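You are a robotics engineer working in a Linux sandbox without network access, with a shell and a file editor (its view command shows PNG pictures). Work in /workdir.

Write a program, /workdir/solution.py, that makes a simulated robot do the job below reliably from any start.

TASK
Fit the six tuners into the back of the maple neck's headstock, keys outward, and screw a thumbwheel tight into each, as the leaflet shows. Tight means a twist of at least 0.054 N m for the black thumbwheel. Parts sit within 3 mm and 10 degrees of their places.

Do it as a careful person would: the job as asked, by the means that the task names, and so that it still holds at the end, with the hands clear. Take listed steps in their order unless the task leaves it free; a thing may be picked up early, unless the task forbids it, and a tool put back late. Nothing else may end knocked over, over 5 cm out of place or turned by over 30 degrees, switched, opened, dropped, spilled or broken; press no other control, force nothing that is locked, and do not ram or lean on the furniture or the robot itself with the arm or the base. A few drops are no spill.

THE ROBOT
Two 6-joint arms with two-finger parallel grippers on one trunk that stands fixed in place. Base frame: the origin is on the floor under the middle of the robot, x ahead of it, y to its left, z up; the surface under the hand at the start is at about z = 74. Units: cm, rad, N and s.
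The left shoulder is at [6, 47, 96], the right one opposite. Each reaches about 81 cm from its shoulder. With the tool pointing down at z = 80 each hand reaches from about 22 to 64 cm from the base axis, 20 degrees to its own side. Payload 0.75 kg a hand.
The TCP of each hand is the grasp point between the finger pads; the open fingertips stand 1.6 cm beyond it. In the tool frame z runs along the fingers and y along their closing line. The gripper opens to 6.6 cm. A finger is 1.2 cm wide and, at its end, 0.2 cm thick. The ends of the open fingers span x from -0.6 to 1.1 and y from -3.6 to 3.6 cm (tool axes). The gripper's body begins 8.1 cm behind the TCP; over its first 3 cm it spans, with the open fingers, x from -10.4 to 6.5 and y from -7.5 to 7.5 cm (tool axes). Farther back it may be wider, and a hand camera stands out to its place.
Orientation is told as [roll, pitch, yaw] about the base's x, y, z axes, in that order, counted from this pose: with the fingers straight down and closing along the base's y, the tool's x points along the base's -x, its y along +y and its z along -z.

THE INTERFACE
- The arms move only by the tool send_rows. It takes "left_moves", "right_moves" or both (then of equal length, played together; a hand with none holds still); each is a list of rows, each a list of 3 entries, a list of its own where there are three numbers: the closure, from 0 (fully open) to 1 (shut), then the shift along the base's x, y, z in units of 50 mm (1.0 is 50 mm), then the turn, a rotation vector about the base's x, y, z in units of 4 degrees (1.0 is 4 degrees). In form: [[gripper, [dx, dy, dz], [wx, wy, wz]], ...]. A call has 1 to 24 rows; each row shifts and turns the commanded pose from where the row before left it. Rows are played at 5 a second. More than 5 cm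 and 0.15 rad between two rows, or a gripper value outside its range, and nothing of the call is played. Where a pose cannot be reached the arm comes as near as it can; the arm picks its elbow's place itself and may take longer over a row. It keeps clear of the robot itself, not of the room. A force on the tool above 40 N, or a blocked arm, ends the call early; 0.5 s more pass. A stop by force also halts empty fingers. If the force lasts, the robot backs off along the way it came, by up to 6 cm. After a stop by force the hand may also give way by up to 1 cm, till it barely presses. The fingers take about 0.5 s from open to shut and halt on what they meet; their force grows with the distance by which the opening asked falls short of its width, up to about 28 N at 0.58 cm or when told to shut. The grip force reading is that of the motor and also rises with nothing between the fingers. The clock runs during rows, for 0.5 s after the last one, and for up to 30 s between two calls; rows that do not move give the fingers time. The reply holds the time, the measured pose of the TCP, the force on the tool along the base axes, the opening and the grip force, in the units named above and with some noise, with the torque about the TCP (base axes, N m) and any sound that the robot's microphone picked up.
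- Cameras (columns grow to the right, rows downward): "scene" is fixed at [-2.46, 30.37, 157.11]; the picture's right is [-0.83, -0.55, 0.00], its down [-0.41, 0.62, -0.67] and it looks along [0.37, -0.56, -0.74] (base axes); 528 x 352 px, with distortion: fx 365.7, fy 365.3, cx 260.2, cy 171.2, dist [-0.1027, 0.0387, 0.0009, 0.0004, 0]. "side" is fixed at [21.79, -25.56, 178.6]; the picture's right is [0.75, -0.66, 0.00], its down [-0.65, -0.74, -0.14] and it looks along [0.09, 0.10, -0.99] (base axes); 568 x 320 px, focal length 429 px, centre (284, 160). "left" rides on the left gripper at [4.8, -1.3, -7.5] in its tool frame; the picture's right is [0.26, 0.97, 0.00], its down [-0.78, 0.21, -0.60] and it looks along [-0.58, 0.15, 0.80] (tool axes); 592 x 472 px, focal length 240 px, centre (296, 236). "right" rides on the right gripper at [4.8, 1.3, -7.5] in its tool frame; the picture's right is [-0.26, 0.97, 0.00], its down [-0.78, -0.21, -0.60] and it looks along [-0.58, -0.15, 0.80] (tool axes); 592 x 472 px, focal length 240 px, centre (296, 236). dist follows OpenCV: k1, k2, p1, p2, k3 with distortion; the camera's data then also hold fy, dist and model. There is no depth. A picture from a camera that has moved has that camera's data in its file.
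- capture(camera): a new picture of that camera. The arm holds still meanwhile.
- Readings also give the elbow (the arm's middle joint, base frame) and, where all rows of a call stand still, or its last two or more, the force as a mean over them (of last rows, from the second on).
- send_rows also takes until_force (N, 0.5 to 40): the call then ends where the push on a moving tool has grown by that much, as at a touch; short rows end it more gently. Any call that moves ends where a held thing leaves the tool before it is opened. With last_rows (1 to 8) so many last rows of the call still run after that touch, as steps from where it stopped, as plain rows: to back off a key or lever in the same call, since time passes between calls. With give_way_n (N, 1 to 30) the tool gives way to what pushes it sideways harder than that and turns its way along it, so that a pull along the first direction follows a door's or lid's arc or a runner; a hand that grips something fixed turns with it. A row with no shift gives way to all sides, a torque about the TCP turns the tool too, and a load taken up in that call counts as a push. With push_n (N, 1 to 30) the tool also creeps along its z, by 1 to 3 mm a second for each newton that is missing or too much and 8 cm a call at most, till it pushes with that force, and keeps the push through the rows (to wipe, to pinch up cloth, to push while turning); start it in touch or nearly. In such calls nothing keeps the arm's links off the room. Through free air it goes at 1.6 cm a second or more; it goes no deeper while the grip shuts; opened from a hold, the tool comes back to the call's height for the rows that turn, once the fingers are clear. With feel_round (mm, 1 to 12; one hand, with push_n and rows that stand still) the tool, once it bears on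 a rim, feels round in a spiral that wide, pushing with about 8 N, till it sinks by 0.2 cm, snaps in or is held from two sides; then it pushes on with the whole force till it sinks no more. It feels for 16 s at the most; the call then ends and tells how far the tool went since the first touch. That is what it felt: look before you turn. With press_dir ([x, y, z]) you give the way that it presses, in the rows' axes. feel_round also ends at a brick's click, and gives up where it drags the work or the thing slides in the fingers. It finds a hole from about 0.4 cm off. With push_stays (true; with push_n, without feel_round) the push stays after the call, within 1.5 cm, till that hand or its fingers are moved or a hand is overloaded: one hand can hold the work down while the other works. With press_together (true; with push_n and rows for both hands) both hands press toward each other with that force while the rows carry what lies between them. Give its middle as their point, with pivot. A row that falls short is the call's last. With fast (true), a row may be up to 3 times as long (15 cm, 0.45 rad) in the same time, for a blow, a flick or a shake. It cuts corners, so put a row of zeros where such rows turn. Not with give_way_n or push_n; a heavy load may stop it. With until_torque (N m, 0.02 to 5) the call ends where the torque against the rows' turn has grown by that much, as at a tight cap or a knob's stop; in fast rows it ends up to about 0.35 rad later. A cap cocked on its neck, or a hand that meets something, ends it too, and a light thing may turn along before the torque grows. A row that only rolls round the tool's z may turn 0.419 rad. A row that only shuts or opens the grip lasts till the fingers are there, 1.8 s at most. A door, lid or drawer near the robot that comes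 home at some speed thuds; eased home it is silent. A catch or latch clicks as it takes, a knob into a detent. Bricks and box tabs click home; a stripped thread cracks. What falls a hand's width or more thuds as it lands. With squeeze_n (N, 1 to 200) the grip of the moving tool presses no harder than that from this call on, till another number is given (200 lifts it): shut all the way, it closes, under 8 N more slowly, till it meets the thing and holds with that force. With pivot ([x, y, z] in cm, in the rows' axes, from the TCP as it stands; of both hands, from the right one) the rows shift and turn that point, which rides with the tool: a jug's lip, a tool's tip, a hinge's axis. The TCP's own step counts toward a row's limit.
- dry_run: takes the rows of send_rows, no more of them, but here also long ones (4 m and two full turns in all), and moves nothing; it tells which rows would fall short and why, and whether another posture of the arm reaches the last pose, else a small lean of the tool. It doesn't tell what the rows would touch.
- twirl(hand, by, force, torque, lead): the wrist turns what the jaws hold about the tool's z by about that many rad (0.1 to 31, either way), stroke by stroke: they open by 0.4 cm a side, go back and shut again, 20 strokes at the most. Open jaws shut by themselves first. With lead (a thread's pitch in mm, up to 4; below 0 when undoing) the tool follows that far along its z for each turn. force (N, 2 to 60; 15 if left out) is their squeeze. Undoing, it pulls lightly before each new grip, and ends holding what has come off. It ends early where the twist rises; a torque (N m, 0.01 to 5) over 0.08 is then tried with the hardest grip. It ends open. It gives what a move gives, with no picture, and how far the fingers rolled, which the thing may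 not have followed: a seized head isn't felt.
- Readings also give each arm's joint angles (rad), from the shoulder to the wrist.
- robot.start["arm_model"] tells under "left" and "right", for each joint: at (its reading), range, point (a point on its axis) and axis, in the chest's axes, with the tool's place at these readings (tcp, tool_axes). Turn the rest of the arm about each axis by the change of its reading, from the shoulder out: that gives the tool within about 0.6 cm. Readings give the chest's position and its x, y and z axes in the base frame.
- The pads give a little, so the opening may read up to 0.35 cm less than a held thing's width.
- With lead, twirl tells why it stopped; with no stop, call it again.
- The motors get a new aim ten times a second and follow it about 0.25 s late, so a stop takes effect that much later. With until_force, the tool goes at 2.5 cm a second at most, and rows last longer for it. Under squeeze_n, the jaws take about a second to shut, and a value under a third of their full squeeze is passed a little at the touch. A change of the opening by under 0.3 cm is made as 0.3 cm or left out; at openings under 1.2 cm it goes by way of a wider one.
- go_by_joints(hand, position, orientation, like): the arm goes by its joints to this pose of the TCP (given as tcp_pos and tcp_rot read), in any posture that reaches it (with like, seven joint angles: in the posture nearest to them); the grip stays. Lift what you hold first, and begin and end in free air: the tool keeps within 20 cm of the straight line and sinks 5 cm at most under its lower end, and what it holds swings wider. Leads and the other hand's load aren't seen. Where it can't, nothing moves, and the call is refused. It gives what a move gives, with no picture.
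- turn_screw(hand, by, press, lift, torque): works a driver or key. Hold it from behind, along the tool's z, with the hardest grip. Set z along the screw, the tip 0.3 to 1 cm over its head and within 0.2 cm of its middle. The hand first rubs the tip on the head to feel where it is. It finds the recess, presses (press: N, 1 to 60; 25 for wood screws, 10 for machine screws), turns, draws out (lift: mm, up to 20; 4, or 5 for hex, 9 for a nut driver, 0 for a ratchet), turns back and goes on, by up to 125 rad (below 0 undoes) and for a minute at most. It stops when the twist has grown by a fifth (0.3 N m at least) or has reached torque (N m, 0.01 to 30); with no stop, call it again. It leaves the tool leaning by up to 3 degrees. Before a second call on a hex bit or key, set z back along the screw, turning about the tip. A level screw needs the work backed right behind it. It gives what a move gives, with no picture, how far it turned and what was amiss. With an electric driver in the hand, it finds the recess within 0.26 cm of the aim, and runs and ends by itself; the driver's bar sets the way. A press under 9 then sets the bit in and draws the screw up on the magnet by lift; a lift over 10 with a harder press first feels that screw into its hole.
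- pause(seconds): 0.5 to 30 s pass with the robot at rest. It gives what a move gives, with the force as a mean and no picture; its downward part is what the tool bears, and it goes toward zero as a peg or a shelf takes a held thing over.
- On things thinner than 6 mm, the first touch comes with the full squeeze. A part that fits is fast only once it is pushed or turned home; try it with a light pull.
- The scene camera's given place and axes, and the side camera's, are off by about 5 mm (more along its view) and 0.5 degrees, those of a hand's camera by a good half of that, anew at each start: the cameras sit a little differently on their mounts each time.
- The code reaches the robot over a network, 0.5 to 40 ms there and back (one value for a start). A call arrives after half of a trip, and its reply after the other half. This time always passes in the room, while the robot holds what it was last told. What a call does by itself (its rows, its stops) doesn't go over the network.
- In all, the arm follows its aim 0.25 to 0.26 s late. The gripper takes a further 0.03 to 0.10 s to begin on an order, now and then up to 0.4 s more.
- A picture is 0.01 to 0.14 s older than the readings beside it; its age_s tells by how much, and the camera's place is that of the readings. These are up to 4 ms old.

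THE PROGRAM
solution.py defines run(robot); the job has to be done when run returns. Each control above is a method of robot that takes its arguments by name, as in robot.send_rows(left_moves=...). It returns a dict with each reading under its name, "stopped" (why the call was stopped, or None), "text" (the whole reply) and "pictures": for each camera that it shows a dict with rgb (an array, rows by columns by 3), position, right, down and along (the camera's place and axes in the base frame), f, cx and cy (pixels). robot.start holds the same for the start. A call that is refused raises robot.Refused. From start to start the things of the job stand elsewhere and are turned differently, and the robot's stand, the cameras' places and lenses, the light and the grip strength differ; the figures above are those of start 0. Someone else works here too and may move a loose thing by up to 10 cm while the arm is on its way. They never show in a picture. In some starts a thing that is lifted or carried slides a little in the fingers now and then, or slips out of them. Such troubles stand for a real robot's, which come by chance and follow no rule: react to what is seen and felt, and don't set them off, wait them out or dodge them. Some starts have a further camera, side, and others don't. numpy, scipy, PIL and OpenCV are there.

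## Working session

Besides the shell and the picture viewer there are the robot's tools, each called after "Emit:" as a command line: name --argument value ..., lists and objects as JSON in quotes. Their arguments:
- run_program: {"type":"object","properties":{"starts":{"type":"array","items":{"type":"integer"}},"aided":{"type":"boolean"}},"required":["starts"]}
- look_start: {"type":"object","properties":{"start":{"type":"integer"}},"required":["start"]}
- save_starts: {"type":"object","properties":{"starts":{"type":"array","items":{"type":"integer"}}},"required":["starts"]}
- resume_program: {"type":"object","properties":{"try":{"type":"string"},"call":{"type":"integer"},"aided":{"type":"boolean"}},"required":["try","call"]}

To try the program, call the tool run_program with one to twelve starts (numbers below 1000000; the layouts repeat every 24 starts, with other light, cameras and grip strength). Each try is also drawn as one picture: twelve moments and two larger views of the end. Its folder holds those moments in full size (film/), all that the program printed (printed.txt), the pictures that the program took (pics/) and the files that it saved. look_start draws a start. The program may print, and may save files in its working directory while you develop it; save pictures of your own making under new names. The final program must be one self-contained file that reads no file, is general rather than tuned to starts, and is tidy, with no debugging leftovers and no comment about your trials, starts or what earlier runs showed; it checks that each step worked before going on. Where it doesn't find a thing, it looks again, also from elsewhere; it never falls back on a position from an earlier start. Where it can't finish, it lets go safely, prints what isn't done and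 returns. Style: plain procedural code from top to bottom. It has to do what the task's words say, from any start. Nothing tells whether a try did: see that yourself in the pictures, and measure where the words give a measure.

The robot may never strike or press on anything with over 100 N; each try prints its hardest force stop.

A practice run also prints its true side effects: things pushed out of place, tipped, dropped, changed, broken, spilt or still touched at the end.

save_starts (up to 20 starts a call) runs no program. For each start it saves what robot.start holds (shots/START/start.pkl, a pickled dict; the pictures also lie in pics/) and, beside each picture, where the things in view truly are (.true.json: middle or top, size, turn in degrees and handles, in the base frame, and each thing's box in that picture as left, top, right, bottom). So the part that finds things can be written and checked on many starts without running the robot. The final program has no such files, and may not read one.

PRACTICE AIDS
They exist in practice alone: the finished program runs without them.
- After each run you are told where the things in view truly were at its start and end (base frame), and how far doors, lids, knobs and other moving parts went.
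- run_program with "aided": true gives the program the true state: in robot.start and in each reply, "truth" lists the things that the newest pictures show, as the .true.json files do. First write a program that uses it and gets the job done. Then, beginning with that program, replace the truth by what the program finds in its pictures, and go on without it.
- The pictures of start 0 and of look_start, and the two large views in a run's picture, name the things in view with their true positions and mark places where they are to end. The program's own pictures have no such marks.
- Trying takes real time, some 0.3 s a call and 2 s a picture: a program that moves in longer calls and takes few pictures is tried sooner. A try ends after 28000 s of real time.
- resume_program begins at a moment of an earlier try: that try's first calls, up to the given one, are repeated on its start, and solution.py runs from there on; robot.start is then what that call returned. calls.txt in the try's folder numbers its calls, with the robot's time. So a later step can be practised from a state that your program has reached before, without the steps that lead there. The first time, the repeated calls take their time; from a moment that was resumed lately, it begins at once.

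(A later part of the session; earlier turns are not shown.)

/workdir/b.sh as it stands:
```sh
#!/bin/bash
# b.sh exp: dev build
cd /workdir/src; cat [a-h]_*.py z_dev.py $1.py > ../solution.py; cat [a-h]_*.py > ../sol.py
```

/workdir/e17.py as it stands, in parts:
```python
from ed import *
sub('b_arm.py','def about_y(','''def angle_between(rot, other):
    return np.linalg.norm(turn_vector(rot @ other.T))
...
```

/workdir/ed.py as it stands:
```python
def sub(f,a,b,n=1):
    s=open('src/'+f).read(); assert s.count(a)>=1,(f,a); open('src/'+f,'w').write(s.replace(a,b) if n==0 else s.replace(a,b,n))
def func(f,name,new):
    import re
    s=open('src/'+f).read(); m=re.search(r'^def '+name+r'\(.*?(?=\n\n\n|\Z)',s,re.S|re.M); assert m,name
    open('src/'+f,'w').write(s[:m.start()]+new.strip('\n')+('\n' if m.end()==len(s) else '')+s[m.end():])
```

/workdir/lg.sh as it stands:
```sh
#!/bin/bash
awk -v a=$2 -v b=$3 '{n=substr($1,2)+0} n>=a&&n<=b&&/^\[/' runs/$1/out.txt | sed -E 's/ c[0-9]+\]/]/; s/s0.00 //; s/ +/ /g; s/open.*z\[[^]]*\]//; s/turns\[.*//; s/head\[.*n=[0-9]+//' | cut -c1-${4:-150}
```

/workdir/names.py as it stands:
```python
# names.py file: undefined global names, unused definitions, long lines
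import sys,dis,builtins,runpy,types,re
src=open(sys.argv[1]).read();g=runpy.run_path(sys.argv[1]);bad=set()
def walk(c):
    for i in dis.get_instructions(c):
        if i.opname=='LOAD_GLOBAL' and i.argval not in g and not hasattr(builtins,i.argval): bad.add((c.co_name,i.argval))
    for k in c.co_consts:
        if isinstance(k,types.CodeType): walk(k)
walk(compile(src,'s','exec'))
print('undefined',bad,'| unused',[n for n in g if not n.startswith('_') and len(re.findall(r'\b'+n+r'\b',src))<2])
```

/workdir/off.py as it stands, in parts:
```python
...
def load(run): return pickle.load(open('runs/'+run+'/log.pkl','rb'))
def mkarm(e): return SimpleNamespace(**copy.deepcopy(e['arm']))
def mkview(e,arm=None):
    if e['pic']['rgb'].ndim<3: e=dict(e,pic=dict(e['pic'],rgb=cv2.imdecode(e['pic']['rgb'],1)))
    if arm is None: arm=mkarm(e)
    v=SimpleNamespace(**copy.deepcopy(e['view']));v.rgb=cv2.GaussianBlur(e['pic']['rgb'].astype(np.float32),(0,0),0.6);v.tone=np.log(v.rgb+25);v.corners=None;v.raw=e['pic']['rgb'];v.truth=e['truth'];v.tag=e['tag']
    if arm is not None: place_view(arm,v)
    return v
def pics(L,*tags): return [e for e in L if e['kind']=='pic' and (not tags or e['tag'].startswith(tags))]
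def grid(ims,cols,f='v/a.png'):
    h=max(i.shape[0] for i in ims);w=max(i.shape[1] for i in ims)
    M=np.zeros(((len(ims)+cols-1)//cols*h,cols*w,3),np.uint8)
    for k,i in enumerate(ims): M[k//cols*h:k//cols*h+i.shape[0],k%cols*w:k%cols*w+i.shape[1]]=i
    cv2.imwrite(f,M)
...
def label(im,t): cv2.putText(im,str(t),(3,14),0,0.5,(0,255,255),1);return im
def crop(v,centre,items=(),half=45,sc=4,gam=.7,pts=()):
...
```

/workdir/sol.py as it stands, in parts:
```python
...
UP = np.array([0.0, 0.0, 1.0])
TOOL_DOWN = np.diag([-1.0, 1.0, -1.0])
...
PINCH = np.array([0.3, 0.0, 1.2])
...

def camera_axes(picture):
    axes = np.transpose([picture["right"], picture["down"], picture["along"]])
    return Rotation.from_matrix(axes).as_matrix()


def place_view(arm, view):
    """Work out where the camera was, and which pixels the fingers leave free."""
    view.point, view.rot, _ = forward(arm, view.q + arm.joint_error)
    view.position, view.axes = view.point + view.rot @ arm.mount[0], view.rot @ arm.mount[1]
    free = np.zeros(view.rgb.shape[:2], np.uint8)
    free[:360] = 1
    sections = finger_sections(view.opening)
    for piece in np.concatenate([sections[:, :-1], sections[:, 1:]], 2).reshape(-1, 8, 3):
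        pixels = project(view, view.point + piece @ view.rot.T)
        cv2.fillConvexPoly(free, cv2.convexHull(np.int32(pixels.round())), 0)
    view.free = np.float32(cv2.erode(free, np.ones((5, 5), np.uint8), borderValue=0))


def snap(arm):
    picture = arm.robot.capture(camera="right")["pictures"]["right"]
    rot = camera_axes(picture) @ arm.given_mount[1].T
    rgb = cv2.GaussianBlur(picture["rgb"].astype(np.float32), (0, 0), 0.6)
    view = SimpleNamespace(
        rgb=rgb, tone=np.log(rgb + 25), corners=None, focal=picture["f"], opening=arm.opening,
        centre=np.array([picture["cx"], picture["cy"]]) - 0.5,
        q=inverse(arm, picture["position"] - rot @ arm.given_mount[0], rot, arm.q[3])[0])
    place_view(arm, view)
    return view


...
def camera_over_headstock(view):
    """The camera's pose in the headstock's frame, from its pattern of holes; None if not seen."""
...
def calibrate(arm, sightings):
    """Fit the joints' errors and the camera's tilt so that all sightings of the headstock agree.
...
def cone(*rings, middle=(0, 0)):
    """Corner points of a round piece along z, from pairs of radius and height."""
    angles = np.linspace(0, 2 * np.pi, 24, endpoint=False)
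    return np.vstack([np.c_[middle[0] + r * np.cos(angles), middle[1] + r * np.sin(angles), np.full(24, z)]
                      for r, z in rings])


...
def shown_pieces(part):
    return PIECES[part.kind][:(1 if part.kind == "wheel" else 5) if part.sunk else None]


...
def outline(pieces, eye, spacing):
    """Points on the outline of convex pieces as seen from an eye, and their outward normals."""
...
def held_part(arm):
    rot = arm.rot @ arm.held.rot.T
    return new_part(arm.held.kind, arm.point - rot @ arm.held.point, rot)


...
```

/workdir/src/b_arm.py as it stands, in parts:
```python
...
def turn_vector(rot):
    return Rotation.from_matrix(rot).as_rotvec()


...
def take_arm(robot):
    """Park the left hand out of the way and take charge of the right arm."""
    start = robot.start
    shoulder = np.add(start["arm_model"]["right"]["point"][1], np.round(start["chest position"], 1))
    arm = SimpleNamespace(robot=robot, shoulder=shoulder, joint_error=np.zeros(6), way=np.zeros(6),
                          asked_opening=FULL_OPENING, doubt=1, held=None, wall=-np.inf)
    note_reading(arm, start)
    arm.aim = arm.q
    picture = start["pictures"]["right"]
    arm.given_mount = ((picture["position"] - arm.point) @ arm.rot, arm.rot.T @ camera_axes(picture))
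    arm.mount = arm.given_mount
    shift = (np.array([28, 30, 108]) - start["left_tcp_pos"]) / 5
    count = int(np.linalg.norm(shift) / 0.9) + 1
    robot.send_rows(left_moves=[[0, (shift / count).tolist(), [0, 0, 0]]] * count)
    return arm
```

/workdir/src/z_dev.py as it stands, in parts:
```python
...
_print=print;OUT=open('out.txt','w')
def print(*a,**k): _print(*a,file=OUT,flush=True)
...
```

```bash
cd /workdir; cat > t78.py <<'E'
from off import *
L=load(sys.argv[1]);a,b=int(sys.argv[2]),int(sys.argv[3])
ims=[]
for i,e in enumerate(L):
    if e['kind']=='pic' and a<=e['n']<=b and e['arm']['held'] is not None:
        A=mkarm(e);v=mkview(e,A);nx=[x for x in L[i+1:] if 'arm' in x][0];A.held=nx['arm']['held']
        if A.held is None: continue
        p=held_part(A);pts,_=outline(shown_pieces(p),(v.position-p.point)@p.rot,.1);P=[p.point+pts@p.rot.T]
        print(e['n'],'wheel in hand',((p.point-A.point)@A.rot).round(2),(p.rot[:,2]@A.rot).round(2),A.opening)
        for t in e['bench'].tuners:
            if t and np.linalg.norm(t.point-p.point)<4.5: P+=[t.point+outline(shown_pieces(t),(v.position-t.point)@t.rot,.14)[0]@t.rot.T,t.point+cone((.22,1.4))[::2]]
        ims.append(label(crop(v,p.point-UP*.5,pts=P,half=55,sc=4,gam=.5),e['n']))
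grid(ims[:6],3)
E
python3 t78.py 037_start121 279 342
```

```text
280 wheel in hand [ 0.43 -0.07  0.4 ] [-0.55 -0.   -0.83] 1.79
282 wheel in hand [ 0.43 -0.16  0.4 ] [-0.55  0.01 -0.84] 1.79
289 wheel in hand [ 0.46 -0.27  0.41] [-0.53  0.01 -0.85] 1.79
301 wheel in hand [ 0.49 -0.35  0.4 ] [-0.56  0.02 -0.83] 1.79
306 wheel in hand [ 0.49 -0.43  0.4 ] [-0.56  0.01 -0.83] 1.79
338 wheel in hand [ 0.38 -0.02  0.37] [-0.56  0.   -0.83] 1.79
341 wheel in hand [ 0.36 -0.11  0.38] [-0.53  0.01 -0.85] 1.79
```

View /workdir/v/a.png

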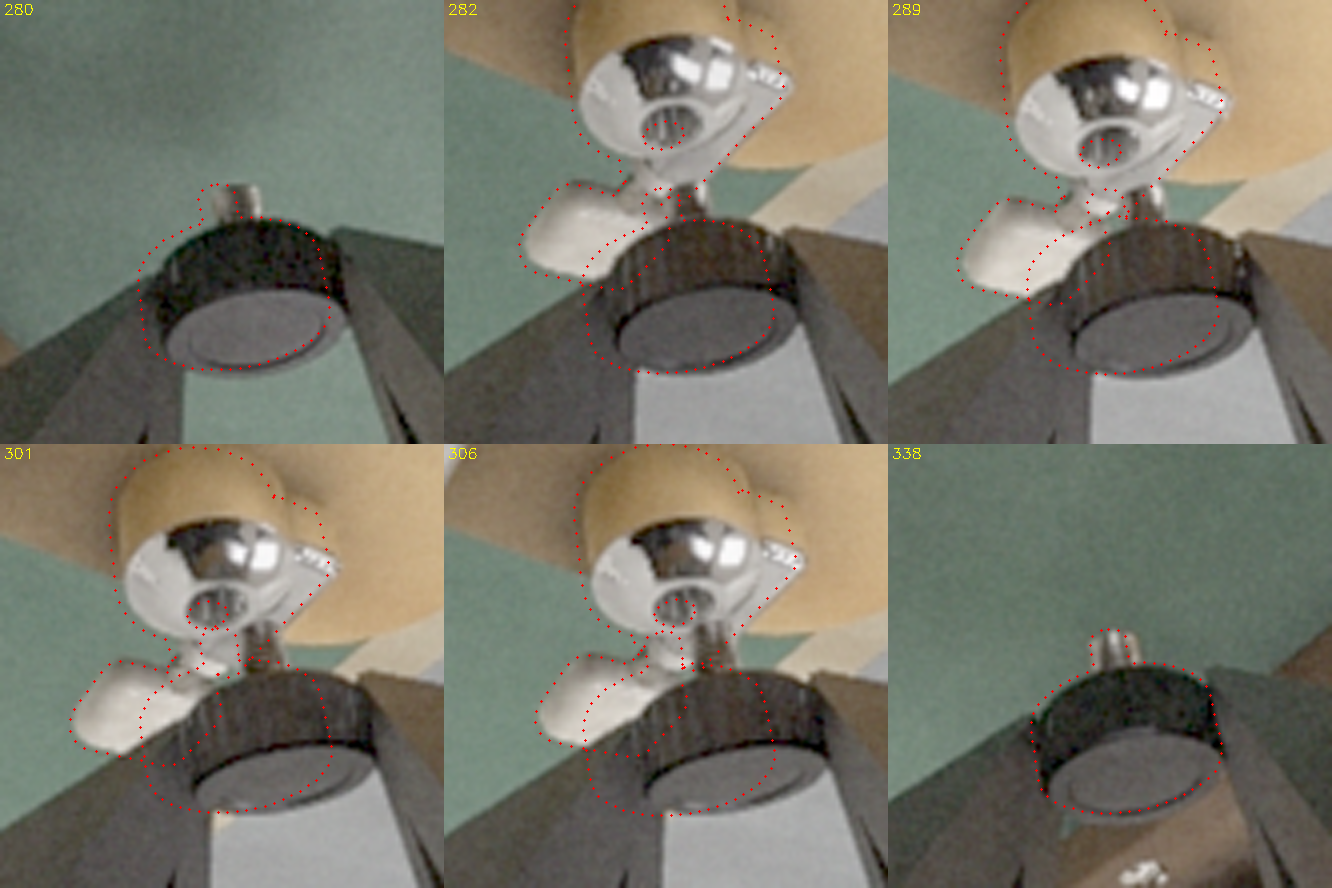

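```bash
cd /workdir; python3 - <<'E'
from off import *
import glob
for f in sorted(glob.glob('runs/037*/log.pkl'))+sorted(glob.glob('runs/033*/log.pkl'))[:4]:
    L=pickle.load(open(f,'rb'));D=[]
    for e in L:
        if e['kind']=='pic' and e['tag']=='carry':
            A=mkarm(e);v=e['view'];D.append(np.r_[(v['point']-A.point)@A.rot,np.degrees(turn_vector(v['rot']@A.rot.T)@A.rot)])
    D=np.array(D);print(f[5:-8],len(D),'mean',D.mean(0).round(2),'sd',D.std(0).round(2),'max',np.abs(D).max(0).round(2))
E
```

```text
037_start120 5 mean [-0.03  0.01 -0.02  0.06 -0.04  0.13] sd [0.02 0.01 0.02 0.04 0.05 0.04] max [0.06 0.02 0.05 0.1  0.08 0.17]
037_start121 26 mean [-0.07  0.07 -0.02  0.06  0.02  0.04] sd [0.03 0.03 0.02 0.05 0.04 0.03] max [0.14 0.13 0.05 0.15 0.1  0.09]
037_start122 5 mean [ 0.    0.01 -0.01  0.04 -0.05  0.01] sd [0.04 0.04 0.01 0.05 0.05 0.01] max [0.06 0.08 0.03 0.09 0.12 0.02]
037_start123 25 mean [-0.01  0.03 -0.01  0.01  0.06 -0.02] sd [0.02 0.02 0.02 0.06 0.05 0.03] max [0.07 0.07 0.03 0.14 0.2  0.08]
037_start127 11 mean [-0.06  0.01 -0.04 -0.04 -0.01 -0.03] sd [0.02 0.02 0.02 0.05 0.05 0.03] max [0.12 0.06 0.06 0.1  0.08 0.09]
037_start129 18 mean [-0.   -0.06  0.03  0.06  0.05 -0.01] sd [0.02 0.03 0.03 0.06 0.04 0.02] max [0.05 0.13 0.07 0.18 0.12 0.05]
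037_start133 25 mean [-0.01 -0.02  0.03  0.07  0.04  0.01] sd [0.03 0.04 0.02 0.03 0.05 0.03] max [0.06 0.1  0.06 0.14 0.15 0.09]
037_start136 27 mean [-0.05  0.02 -0.   -0.01  0.    0.06] sd [0.02 0.03 0.01 0.04 0.04 0.03] max [0.08 0.06 0.03 0.1  0.07 0.12]
037_start139 26 mean [-0.04  0.01  0.01  0.09  0.01  0.05] sd [0.03 0.03 0.02 0.04 0.04 0.05] max [0.11 0.08 0.06 0.18 0.08 0.13]
037_start142 25 mean [-0.02  0.01  0.02 -0.02 -0.07  0.07] sd [0.03 0.03 0.02 0.05 0.06 0.04] max [0.07 0.11 0.06 0.12 0.16 0.13]
033_start100 29 mean [-0.02  0.    0.   -0.09  0.1  -0.01] sd [0.04 0.04 0.03 0.07 0.08 0.04] max [0.09 0.08 0.07 0.26 0.32 0.07]
033_start103 29 mean [-0.    0.02 -0.01 -0.09  0.04  0.04] sd [0.03 0.02 0.02 0.07 0.04 0.04] max [0.06 0.08 0.06 0.2  0.11 0.12]
033_start108 39 mean [-0.05  0.    0.01  0.05  0.08  0.01] sd [0.05 0.03 0.04 0.06 0.05 0.03] max [0.12 0.08 0.07 0.14 0.18 0.08]
033_start110 40 mean [ 0.02 -0.01  0.06 -0.1   0.02 -0.02] sd [0.04 0.05 0.03 0.05 0.05 0.03] max [0.16 0.1  0.14 0.19 0.12 0.09]
```

```bash
cd /workdir; python3 - <<'E'
from off import *
import glob
for f in sorted(glob.glob('shots/*/start.pkl'))[:6]:
    s=pickle.load(open(f,'rb'));p=s['pictures']['right'];rot=Rotation.from_euler('xyz',s['right_tcp_rot']).as_matrix()@TOOL_DOWN
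    print(f,s['right_tcp_pos'],p['position'],(np.array(p['position'])-s['right_tcp_pos'])@rot,np.degrees(turn_vector(rot.T@camera_axes(p))))
print()
for f in sorted(glob.glob('runs/037*/log.pkl')):
    L=pickle.load(open(f,'rb'));D=[];G=[];rd=None
    for e in L:
        if e['kind']=='go': rd=e['rd']
        if e['kind']=='pic' and rd:
            rot=Rotation.from_euler('xyz',rd['right_tcp_rot']).as_matrix()@TOOL_DOWN;p=e['pic']
            D.append((np.array(p['position'])-rd['right_tcp_pos'])@rot);gm=e['arm']['given_mount'][0]+PINCH
    D=np.array(D);print(f[5:-8],len(D),'median',np.median(D,0),'mad',1.48*np.median(np.abs(D-np.median(D,0)),0),'given',gm,'diff',gm-np.median(D,0))
E
cat > src/x13.py <<'E'
def run(robot):
    for k in range(6):
        c=robot.capture(camera='right') if k else robot.start
        p=c['pictures']['right'];rot=Rotation.from_euler('xyz',c['right_tcp_rot']).as_matrix()@TOOL_DOWN
        _print(c['time'],c['right_tcp_pos'],c['right_tcp_rot'],p['position'],((np.array(p['position'])-c['right_tcp_pos'])@rot).round(3).tolist())
        if k>2: robot.send_rows(right_moves=[[0,[0,.3,0],[0,0,1]]]*3)
E
./b.sh x13
```

```text
shots/0/start.pkl [44.51, -38.0, 104.02] [ 39.72 -36.75 111.55] [ 4.87   1.245 -7.479] [-25.58  -33.448 100.772]
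shots/1/start.pkl [34.26, -35.11, 109.17] [ 29.44 -33.8  116.68] [ 4.857  1.295 -7.488] [-25.682 -33.282 100.807]
shots/10/start.pkl [33.1, -38.52, 106.57] [ 28.32 -37.29 114.08] [ 4.817  1.215 -7.488] [-25.659 -33.338 100.901]
shots/11/start.pkl [41.39, -41.92, 103.83] [ 36.55 -40.66 111.39] [ 4.92   1.27  -7.506] [-25.704 -33.424 100.908]
shots/12/start.pkl [40.33, -33.08, 104.85] [ 35.51 -31.77 112.38] [ 4.885  1.297 -7.49 ] [-25.579 -33.429 100.751]
shots/13/start.pkl [34.38, -23.8, 105.33] [ 29.66 -22.46 112.85] [ 4.773  1.288 -7.496] [-25.593 -33.315 100.757]

037_start120 43 median [ 4.787  1.334 -7.494] mad [0.034 0.027 0.022] given [ 4.826  1.322 -7.486] diff [ 0.039 -0.011  0.008]
037_start121 112 median [ 4.843  1.337 -7.522] mad [0.033 0.028 0.024] given [ 4.913  1.247 -7.51 ] diff [ 0.07  -0.089  0.013]
037_start122 44 median [ 4.847  1.224 -7.522] mad [0.041 0.034 0.021] given [ 4.815  1.214 -7.529] diff [-0.032 -0.009 -0.006]
037_start123 189 median [ 4.849  1.296 -7.505] mad [0.022 0.032 0.017] given [ 4.865  1.255 -7.499] diff [ 0.016 -0.042  0.006]
037_start127 75 median [ 4.837  1.302 -7.508] mad [0.03  0.032 0.016] given [ 4.888  1.287 -7.482] diff [ 0.051 -0.015  0.025]
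037_start129 84 median [ 4.654  1.218 -7.353] mad [0.023 0.042 0.03 ] given [ 4.662  1.288 -7.367] diff [ 0.007  0.071 -0.014]
037_start133 189 median [ 4.761  1.248 -7.484] mad [0.028 0.044 0.02 ] given [ 4.776  1.275 -7.502] diff [ 0.015  0.027 -0.019]
037_start136 188 median [ 4.813  1.324 -7.489] mad [0.035 0.021 0.023] given [ 4.875  1.305 -7.494] diff [ 0.062 -0.019 -0.006]
037_start139 190 median [ 4.84   1.333 -7.513] mad [0.039 0.028 0.022] given [ 4.898  1.29  -7.531] diff [ 0.058 -0.043 -0.019]
037_start142 186 median [ 4.837  1.239 -7.501] mad [0.034 0.031 0.018] given [ 4.828  1.23  -7.521] diff [-0.009 -0.009 -0.02 ]
```

Emit:
run_program --starts '[121]' --aided true

```text
start 121: the program crashed; ended at 0 s after 1 calls; force stops 0; side effects: none; picture: runs/038_start121/film.png
truly, at the start (base frame, cm): treble side tuner middle [41.5, 3.9, 76.6], turned -83.0 degrees; treble side tuner middle [42.2, -1.5, 76.6], turned -83.0 degrees; treble side tuner middle [42.8, -7.0, 76.6], turned -83.0 degrees; bass side tuner middle [34.2, 3.1, 76.6], turned -83.0 degrees; bass side tuner middle [34.9, -2.4, 76.6], turned -83.0 degrees; bass side tuner middle [35.5, -7.8, 76.6], turned -83.0 degrees; black thumbwheel middle [28.1, -25.0, 74.8], turned 85.0 degrees; black thumbwheel middle [46.0, -22.6, 74.8], turned 74.0 degrees; black thumbwheel middle [40.6, -18.7, 74.8], turned 134.0 degrees; black thumbwheel middle [39.2, -39.5, 74.8], turned -108.0 degrees; black thumbwheel middle [39.5, -44.3, 74.8], turned 42.0 degrees; black thumbwheel middle [46.9, -34.7, 74.8], turned -142.0 degrees; tuner block middle [38.5, -2.1, 75.6], turned -83.0 degrees; red tape gun middle [45.7, 19.4, 76.9], turned 2.0 degrees; thumbwheel block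 middle [38.3, -27.0, 74.8], turned -90.0 degrees; maple guitar neck middle [54.3, -29.2, 77.6], turned -90.0 degrees
truly, at the end (base frame, cm): treble side tuner middle [41.5, 3.9, 76.6], turned -83.0 degrees; treble side tuner middle [42.2, -1.5, 76.6], turned -83.0 degrees; treble side tuner middle [42.8, -7.0, 76.6], turned -83.0 degrees; bass side tuner middle [34.2, 3.1, 76.6], turned -83.0 degrees; bass side tuner middle [34.9, -2.4, 76.6], turned -83.0 degrees; bass side tuner middle [35.5, -7.8, 76.6], turned -83.0 degrees; black thumbwheel middle [28.1, -25.0, 74.8], turned 85.0 degrees; black thumbwheel middle [46.0, -22.6, 74.8], turned 74.0 degrees; black thumbwheel middle [40.6, -18.7, 74.8], turned 134.0 degrees; black thumbwheel middle [39.2, -39.5, 74.8], turned -108.0 degrees; black thumbwheel middle [39.5, -44.3, 74.8], turned 42.0 degrees; black thumbwheel middle [46.9, -34.7, 74.8], turned -142.0 degrees; tuner block middle [38.5, -2.1, 75.6], turned -83.0 degrees; red tape gun middle [45.7, 19.4, 76.9], turned 2.0 degrees; thumbwheel block middle [38.3, -27.0, 74.8], turned -90.0 degrees; maple guitar neck middle [54.3, -29.2, 77.6], turned -90.0 degrees
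0.0 [30.42, -39.27, 104.44] [-0.003, 0.007, 0.0] [ 25.56 -38.   111.98] [4.913, 1.247, -7.51]
Traceback (most recent call last):
  File "solution.py", line 1786, in run
    p=c['pictures']['right'];rot=Rotation.from_euler('xyz',c['right_tcp_rot']).as_matrix()@TOOL_DOWN
                                                           ~^^^^^^^^^^^^^^^^^
KeyError: 'right_tcp_rot'
```

```bash
cd /workdir; cat > src/x13.py <<'E'
def run(robot):
    c=robot.start;p=c['pictures']['right']
    for k in range(9):
        rot=Rotation.from_euler('xyz',c['right_tcp_rot']).as_matrix()@TOOL_DOWN
        _print(c['time'],c['right_tcp_pos'],c['right_tcp_rot'],c['right_joint angles'],np.round(p['position'],2).tolist(),((np.array(p['position'])-c['right_tcp_pos'])@rot).round(2).tolist())
        c=robot.send_rows(right_moves=[[0,[0,.3,0],[0,0,1]]]*3) if k in(4,6) else robot.pause(seconds=.5)
        r=robot.capture(camera='right');p=r['pictures']['right']
    _print(list(r),[k for k in p])
E
./b.sh x13
```

```text
(no output)
```

Emit:
run_program --starts '[121]' --aided true

```text
start 121: the program ran to its end; ended at 10 s after 18 calls; force stops 0; side effects: none; picture: runs/039_start121/film.png
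truly, at the start (base frame, cm): treble side tuner middle [41.5, 3.9, 76.6], turned -83.0 degrees; treble side tuner middle [42.2, -1.5, 76.6], turned -83.0 degrees; treble side tuner middle [42.8, -7.0, 76.6], turned -83.0 degrees; bass side tuner middle [34.2, 3.1, 76.6], turned -83.0 degrees; bass side tuner middle [34.9, -2.4, 76.6], turned -83.0 degrees; bass side tuner middle [35.5, -7.8, 76.6], turned -83.0 degrees; black thumbwheel middle [28.1, -25.0, 74.8], turned 85.0 degrees; black thumbwheel middle [46.0, -22.6, 74.8], turned 74.0 degrees; black thumbwheel middle [40.6, -18.7, 74.8], turned 134.0 degrees; black thumbwheel middle [39.2, -39.5, 74.8], turned -108.0 degrees; black thumbwheel middle [39.5, -44.3, 74.8], turned 42.0 degrees; black thumbwheel middle [46.9, -34.7, 74.8], turned -142.0 degrees; tuner block middle [38.5, -2.1, 75.6], turned -83.0 degrees; red tape gun middle [45.7, 19.4, 76.9], turned 2.0 degrees; thumbwheel block middle [38.3, -27.0, 74.8], turned -90.0 degrees; maple guitar neck middle [54.3, -29.2, 77.6], turned -90.0 degrees
truly, at the end (base frame, cm): treble side tuner middle [41.5, 3.9, 76.6], turned -83.0 degrees; treble side tuner middle [42.2, -1.5, 76.6], turned -83.0 degrees; treble side tuner middle [42.8, -7.0, 76.6], turned -83.0 degrees; bass side tuner middle [34.2, 3.1, 76.6], turned -83.0 degrees; bass side tuner middle [34.9, -2.4, 76.6], turned -83.0 degrees; bass side tuner middle [35.5, -7.8, 76.6], turned -83.0 degrees; black thumbwheel middle [28.1, -25.0, 74.8], turned 85.0 degrees; black thumbwheel middle [46.0, -22.6, 74.8], turned 74.0 degrees; black thumbwheel middle [40.6, -18.7, 74.8], turned 134.0 degrees; black thumbwheel middle [39.2, -39.5, 74.8], turned -108.0 degrees; black thumbwheel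 middle [39.5, -44.3, 74.8], turned 42.0 degrees; black thumbwheel middle [46.9, -34.7, 74.8], turned -142.0 degrees; tuner block middle [38.5, -2.1, 75.6], turned -83.0 degrees; thumbwheel block middle [38.3, -27.0, 74.8], turned -90.0 degrees; red tape gun middle [45.7, 19.4, 76.9], turned 2.0 degrees; maple guitar neck middle [54.3, -29.2, 77.6], turned -90.0 degrees
0.0 [30.42, -39.27, 104.44] [-0.003, 0.007, 0.0] [0.307, -0.333, 0.0, 1.967, -0.002, 1.515, 0.305] [25.56, -38.0, 111.98] [4.91, 1.25, -7.51]
1.1 [30.42, -39.29, 104.44] [-0.002, 0.007, 0.0] [0.305, -0.333, 0.0, 1.967, 0.0, 1.515, 0.305] [25.57, -38.02, 111.98] [4.9, 1.25, -7.51]
2.1 [30.43, -39.29, 104.45] [-0.002, 0.007, 0.0] [0.305, -0.333, 0.0, 1.967, 0.0, 1.517, 0.304] [25.57, -38.02, 111.99] [4.91, 1.25, -7.51]
3.2 [30.43, -39.29, 104.46] [-0.002, 0.007, 0.0] [0.305, -0.333, 0.0, 1.967, 0.0, 1.517, 0.304] [25.57, -38.03, 112.0] [4.91, 1.24, -7.51]
4.3 [30.43, -39.3, 104.46] [-0.002, 0.007, 0.0] [0.305, -0.333, 0.0, 1.965, 0.0, 1.517, 0.304] [25.58, -38.03, 112.0] [4.9, 1.25, -7.51]
5.4 [30.19, -35.06, 104.48] [-0.002, 0.01, 0.199] [0.457, -0.284, 0.0, 1.923, 0.0, 1.515, 0.258] [25.23, -34.7, 112.05] [4.87, 1.32, -7.52]
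6.5 [30.22, -35.01, 104.51] [-0.002, 0.01, 0.201] [0.459, -0.284, 0.0, 1.922, 0.0, 1.515, 0.257] [25.25, -34.67, 112.06] [4.88, 1.31, -7.5]
7.7 [30.21, -30.53, 104.37] [-0.002, 0.009, 0.412] [0.597, -0.211, 0.0, 1.855, 0.0, 1.506, 0.185] [25.27, -31.24, 111.93] [4.88, 1.31, -7.52]
8.8 [30.23, -30.48, 104.39] [-0.001, 0.009, 0.415] [0.599, -0.209, 0.0, 1.854, 0.0, 1.506, 0.183] [25.29, -31.21, 111.95] [4.88, 1.32, -7.52]
['stopped', 'text', 'taken', 'truth', 'pictures'] ['position', 'right', 'down', 'along', 'f', 'cx', 'cy', 'age_s', 'rgb']
```

```bash
cd /workdir; cat > t82.py <<'E'
from off import *
import glob
sol.note_reading=lambda *a:0
for f in sorted(glob.glob('runs/037*/log.pkl')):
    L=pickle.load(open(f,'rb'));P=pics(L,'find');o=[]
    for mode in (0,1):
        arm=mkarm(P[-1]);arm.reading=None;V=[mkview(e,arm) for e in P]
        obs=[(v,camera_over_headstock(v)) for v in V]
        if mode:
            for v,e in zip(V,P): v.q=e['arm']['q']
        obs=[x for x in obs if x[1] is not None];head=calibrate(arm,obs);R=[]
        for v,(p,r) in obs:
            place_view(arm,v);R.append(np.r_[v.position-head.point-head.rot@p,np.degrees(turn_vector(v.axes@(head.rot@r).T))])
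        R=np.array(R);o.append(f"{np.sqrt((R[:,:3]**2).sum(1).mean()):.3f} {np.sqrt((R[:,3:]**2).sum(1).mean()):.3f}")
    print(f[5:-8],len(obs),o)
E
python3 t82.py
```

```text
037_start120 8 ['0.040 0.064', '0.031 0.067']
037_start121 8 ['0.031 0.060', '0.021 0.076']
037_start122 8 ['0.049 0.101', '0.044 0.078']
037_start123 8 ['0.032 0.061', '0.030 0.076']
037_start127 8 ['0.032 0.042', '0.029 0.072']
037_start129 7 ['0.041 0.074', '0.042 0.067']
037_start133 8 ['0.028 0.061', '0.026 0.067']
037_start136 8 ['0.034 0.062', '0.027 0.087']
037_start139 6 ['0.063 0.048', '0.057 0.075']
037_start142 6 ['0.045 0.076', '0.038 0.075']
```

```bash
cd /workdir; cat > e18.py <<'E'
from ed import *
func('c_cam.py','snap','''
def snap(arm):
    picture = arm.robot.capture(camera="right")["pictures"]["right"]
    rgb = cv2.GaussianBlur(picture["rgb"].astype(np.float32), (0, 0), 0.6)
    view = SimpleNamespace(rgb=rgb, tone=np.log(rgb + 25), corners=None, q=arm.q, opening=arm.opening,
                           focal=picture["f"], centre=np.array([picture["cx"], picture["cy"]]) - 0.5)
    place_view(arm, view)
    return view
''')
s=open('src/c_cam.py').read();a=s.index('def camera_axes');b=s.index('def place_view');open('src/c_cam.py','w').write(s[:a]+s[b:])
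sub('b_arm.py','''    arm.given_mount = ((picture["position"] - arm.point) @ arm.rot, arm.rot.T @ camera_axes(picture))
    arm.mount = arm.given_mount
''','''    axes = Rotation.from_matrix(np.transpose([picture["right"], picture["down"], picture["along"]])).as_matrix()
    arm.mount = arm.given_mount = ((picture["position"] - arm.point) @ arm.rot, arm.rot.T @ axes)
''')
E
python3 e18.py && ./b.sh x3 && python3 names.py sol.py
grep -h "insert: True.* w\[" runs/03[137]*/out.txt | sed -E 's/.*off\[ *([-0-9.]+) +([-0-9.]+) +([-0-9.]+) *\].*true\[ *([-0-9.]+) +([-0-9.]+) +([-0-9.]+) *\].*/\3 \6/' | awk '{print $1, $1+$2}' | sort -n | awk '{a[NR]=$1;b[NR]=$2}END{for(i=1;i<=NR;i+=int(NR/14))printf "%s/%s ",a[i],b[i]; for(i=NR-7;i<=NR;i++)printf " *%s/%s",a[i],b[i];print " n="NR}'
python3 t42.py 037_start123 1012 1018; python3 t42.py 037_start133 379 385; python3 t42.py 037_start142 361 367; python3 t42.py 037_start139 1018 1024; ./lg.sh 037_start136 60 95 150; python3 t42.py 037_start136 76 86
```

```text
undefined set() | unused ['run']
-0.39/0 -0.21/0 -0.19/0 -0.17/0 -0.16/0.1 -0.15/0 -0.13/0 -0.12/0 -0.11/0 -0.09/0 -0.09/0 -0.06/0 -0.05/0.1 -0.03/0.1 0.03/0 0.19/0.3  *0.08/0.1 *0.08/0.2 *0.09/0.2 *0.1/0.2 *0.13/0.2 *0.17/0.3 *0.19/0.3 *0.19/0.5 n=122
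1012 strok [51.72 -3.91 80.79] dq  lead [ 2.  6.  8.  9. -3. -1.] o 2.87 [51.7, -4.0, 80.2] 130.0 0
1013 strok [51.63 -3.8  80.72] dq [-0.  0.  5. 11. -4. -2.] lead [-2.  5. 12.  3. -3.  1.] o 2.87 [51.7, -4.0, 80.2] 130.0 0
1014 strok [51.62 -4.06 80.4 ] dq [-1. -2. 11. -8. -6. -2.] lead [-2.  7.  4.  2.  3.  3.] o 2.87 [51.7, -4.0, 80.2] 130.0 0
1015 strok [51.6  -4.3  80.03] dq [-3.  1. 10.  2. -5. -1.] lead [ 1.  6. -6. -0.  8.  4.] o 1.81 [51.5, -4.1, 80.2] 128.0 3
1016 strok [51.5  -4.34 80.02] dq [ 1. -3.  5. -1.  0.  2.] lead [  1.   9. -11.   1.   8.   2.] o 2.91 [51.6, -4.1, 80.2] 128.0 0
1017 strok [51.65 -4.   80.33] dq [  5.  13. -39. -12.  21.  22.] lead [ 1. -5.  2.  3.  2. -1.] o 2.91 [51.6, -4.1, 80.2] 128.0 0
1018 strok [51.64 -4.08 82.06] dq [  1. -21. -21. -18.  42.  27.] lead [ 0. -6.  3.  6. -3. -1.] o 2.91 [51.6, -4.1, 80.2] 128.0 0
379 strok [56.98 -0.37 81.06] dq  lead [  4.   2.  26.  14. -10.  -9.] o 2.87 [57.1, -0.4, 80.1] -120.0 0
380 strok [56.68 -0.47 80.52] dq [ 1. -2. 20.  8. -6. -2.] lead [-1.  3. 19.  9. -7. -7.] o 2.87 [57.1, -0.4, 80.1] -120.0 0
381 strok [56.76 -0.61 80.42] dq [-2.  1.  0. -1.  1. -1.] lead [-0.  2. 13.  5. -9. -6.] o 2.87 [57.1, -0.4, 80.1] -120.0 0
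382 strok [56.89 -0.86 80.07] dq [ -3.  -1.  13.   5. -12.  -8.] lead [ 3.  2.  0. -0.  3.  2.] o 1.78 [57.1, -0.4, 80.1] -121.0 0
383 strok [56.85 -0.83 80.05] dq [ 1. -1.  2.  1. -2. -1.] lead [ 2.  3. -2. -1.  4.  2.] o 2.87 [57.1, -0.4, 80.1] -121.0 0
384 strok [56.83 -0.7  80.45] dq [  4.  -1. -16. -23.  12.  27.] lead [ 2. -0. -2. 10. -1. -6.] o 2.87 [57.1, -0.4, 80.1] -121.0 0
385 strok [56.65 -0.75 81.79] dq [  2. -28.   5. -23.  21.  31.] lead [  0.  -5. -11.   1.   8.   3.] o 2.87 [57.1, -0.4, 80.1] -121.0 0
362 strok [56.81 -0.14 81.47] dq  lead [ -3. -12.  20.  12.  -7. -17.] o 3.06 [57.1, -0.6, 80.1] -50.0 0
363 strok [56.76 -0.15 80.37] dq [ -0.  14.  12.  17. -21. -34.] lead [-4. -6.  9.  6. -1. -1.] o 3.06 [57.1, -0.6, 80.1] -50.0 0
364 strok [56.74 -0.29 80.15] dq [-1. -2. 11.  4. -5. -3.] lead [-3. -4. -1.  3.  4.  1.] o 1.8 [57.1, -0.6, 80.2] -50.0 0
365 strok [56.77 -0.26 80.37] dq [-1.  0. -8. -2.  7.  1.] lead [-2. -4.  6.  4. -4. -0.] o 2.92 [57.1, -0.6, 80.1] -50.0 0
366 strok [56.83 -0.25 80.51] dq [ 1. -1. -5. -8.  2.  8.] lead [ 1. -2.  9.  4.  1. -1.] o 2.92 [57.1, -0.6, 80.1] -50.0 0
367 strok [56.91 -0.24 81.9 ] dq [  1. -15. -21. -28.  29.  34.] lead [  0. -17.  15.   7.  -0.  -1.] o 2.92 [57.1, -0.6, 80.1] -50.0 0
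1018 revie [54.36 -8.19 83.91] dq  lead [ -3. -45.  98.   1. -50.  -4.] o 6.57 [51.7, -9.3, 80.1] -134.0 0
1020 revie [53.48 -8.6  83.88] dq [-102. -304.  652.  381. -493. -998.] lead [ -3. -13.  28.   4.  -9.  -7.] o 6.57 [51.7, -9.3, 80.1] -134.0 0
1022 strok [51.95 -8.83 81.54] dq [  37.  162. -277. -127.  308. -265.] lead [  3. -17.  32.  -1. -21.  -6.] o 3.07 [51.7, -9.3, 80.1] -134.0 0
1023 strok [52.38 -8.51 81.52] dq [  1.   2.  -2.  -2. -25.  -8.] lead [  1.  -5.  47.   2. -23.  -5.] o 3.07 [51.7, -9.3, 80.1] -134.0 0
1024 strok [52.75 -8.17 83.9 ] dq [  1.   2. -84.  -5.  73.  22.] lead [  0. -21.  52.  -0. -23.  -7.] o 3.07 [51.7, -9.3, 80.1] -134.0 0
[62 99s] take: True w2.24 h21 l45 s-1 open2.24 t[40.21 1.83 80.34] y-68 t1 |true[ 0.05 0.03 -0.02] y-68 t1
[63 99s] check_hold: True  t[40.2 1.81 80.24] y-68 t1 |true[0.06 0.05 0.07] y-68 t1
[65 103s] check_hold: True  t[57.01 -1.24 82.02] y-90 t2 |true[0.12 0.1 0.03] y-90 t2
[65 103s] carry: t*[56.96 -1.14 78.6 ] y-90 t0 hole2 h0 l44 s1
[82 133s] press_down: t[56.73 -1.23 78.78] y-92 t4 |true[0.03 0.12 0.01] y-91 t2
[84 143s] press_down: t[56.76 -1.19 78.59] y-90 t8 |true[-0.02 0.02 0. ] y-90 t3
[84 143s] insert: True off[-0.2 -0.05 -0.01] t[56.76 -1.19 78.59] y-90 t8 |true[-0.02 0.02 0. ] y-90 t3
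[93 155s] review: 2  t*[56.73 -1.19 78.7 ] y-90 t1 s0.72 |true[ 0.08 0.04 -0.1 ] y-91 t0
[93 155s] next_step: MARK 001000 
76 inser part[57.15 -1.23 80.19] r[ 0.  0. -0.] dq  lead [ -2.   2.  19. -21. -14.  20.] o 2.23 [58.7, -0.6, 79.7] -91.0 1
77 inser part[57.1  -1.29 79.76] r[ 0. -0. -0.] dq [  1.  -1.  20. -18. -15.  16.] lead [ 3.  3. 10. -9. -6.  4.] o 2.23 [58.7, -0.6, 79.2] -90.0 0
78 inser part[56.95 -1.29 79.49] r[ 0. -0. -0.] dq [ 1.  1.  4.  4. -1.  3.] lead [ 4.  2. -4. -2.  3.  2.] o 2.23 [58.5, -0.6, 78.9] -90.0 1
79 inser part[56.85 -1.26 79.46] r[-0.  0.  0.] dq [  0.  -0.  -2.   9.   3. -12.] lead [  6.   2. -12.  -7.   8.   1.] o 2.23 [58.4, -0.6, 78.9] -90.0 1
80 inser part[56.96 -1.07 80.1 ] r[ 0. -0.  0.] dq [  2.  -1. -17.   0.  11.  -5.] lead [  5.   3.  -5. -13.   2.   6.] o 2.23 [58.5, -0.4, 79.6] -90.0 1
81 press part[56.73 -1.24 78.76] r[ 2. -4. -2.] dq [  15.  -11.  104. -143.  -62.  194.] lead [ 0. -0. -0.  0.  0.  0.] o 2.23 [58.3, -0.6, 78.3] -91.0 2
83 press part[56.74 -1.2  78.58] r[ 4. -7. -0.] dq [  -0.  -38.  114. -122.  -89.  150.] lead [ 0. -0. -0.  0.  0.  0.] o 2.24 [58.3, -0.5, 78.1] -90.0 3
86 let_g part[56.76 -1.19 78.61] r[ 4. -7. -0.] dq [-0. -1.  1. -1. -2.  2.] lead [ 0.  0. -0. -0. -0.  0.] o 2.94 [58.3, -0.6, 78.0] -91.0 0
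```

```bash
cd /workdir; ls; wc -l src/*.py; cat b.sh; python3 names.py sol.py
```

```text
an.sh
b.sh
carres.pkl
carries.pkl
e1.py
e10.py
e11.py
e12.py
e13.py
e14.py
e15.py
e16.py
e17.py
e18.py
e2.py
e3.py
e4.py
e5.py
e6.py
e7.py
e8.py
e9.py
ed.py
holds.pkl
hovers.pkl
lg.sh
lib0.py
lib1.py
lib1_old.py
list.py
mk.py
mod0.py
mont.py
names.py
o1.txt
o2.txt
off.py
out.txt
p1.py
p10.py
p11.py
p12.py
p2.py
p3.py
p4.py
pics
rs.py
runs
sh.py
sheet.py
shots
sight.pkl
sm.sh
sol.py
solution.py
src
src_v1
src_v2
src_v3
src_v4
start0
steps.pkl
t1.py
t10.py
t11.py
t2.py
t20.py
t21.py
t22.py
t23.py
t24.py
t25.py
t26.py
t27.py
t28.py
t29.py
t3.py
t30.py
t31.py
t32.py
t33.py
t34.py
t4.py
t40.py
t41.py
t42.py
t43.py
t44.py
t45.py
t46.py
t47.py
t48.py
t49.py
t5.py
t50.py
t51.py
t52.py
t53.py
t54.py
t55.py
t56.py
t57.py
t58.py
t6.py
t60.py
t61.py
t62.py
t63.py
t64.py
t65.py
t66.py
t67.py
t68.py
t69.py
t7.py
t70.py
t71.py
t72.py
t73.py
t74.py
t75.py
t76.py
t77.py
t78.py
t79.py
t8.py
t80.py
t81.py
t82.py
t9.py
v
vis0.py
   76 src/a_head.py
  288 src/b_arm.py
  224 src/c_cam.py
   98 src/d_parts.py
  284 src/e_find.py
  202 src/f_plan.py
  118 src/g_look.py
  392 src/h_work.py
   27 src/x1.py
   10 src/x10.py
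    7 src/x11.py
   13 src/x12.py
    8 src/x13.py
   11 src/x2.py
    9 src/x3.py
   23 src/x4.py
   11 src/x5.py
    6 src/x6.py
   14 src/x7.py
   21 src/x8.py
   30 src/x9.py
   92 src/z_dev.py
 1964 total
#!/bin/bash
# b.sh exp: dev build
cd /workdir/src; cat [a-h]_*.py z_dev.py $1.py > ../solution.py; cat [a-h]_*.py > ../sol.py
undefined set() | unused ['run']
```

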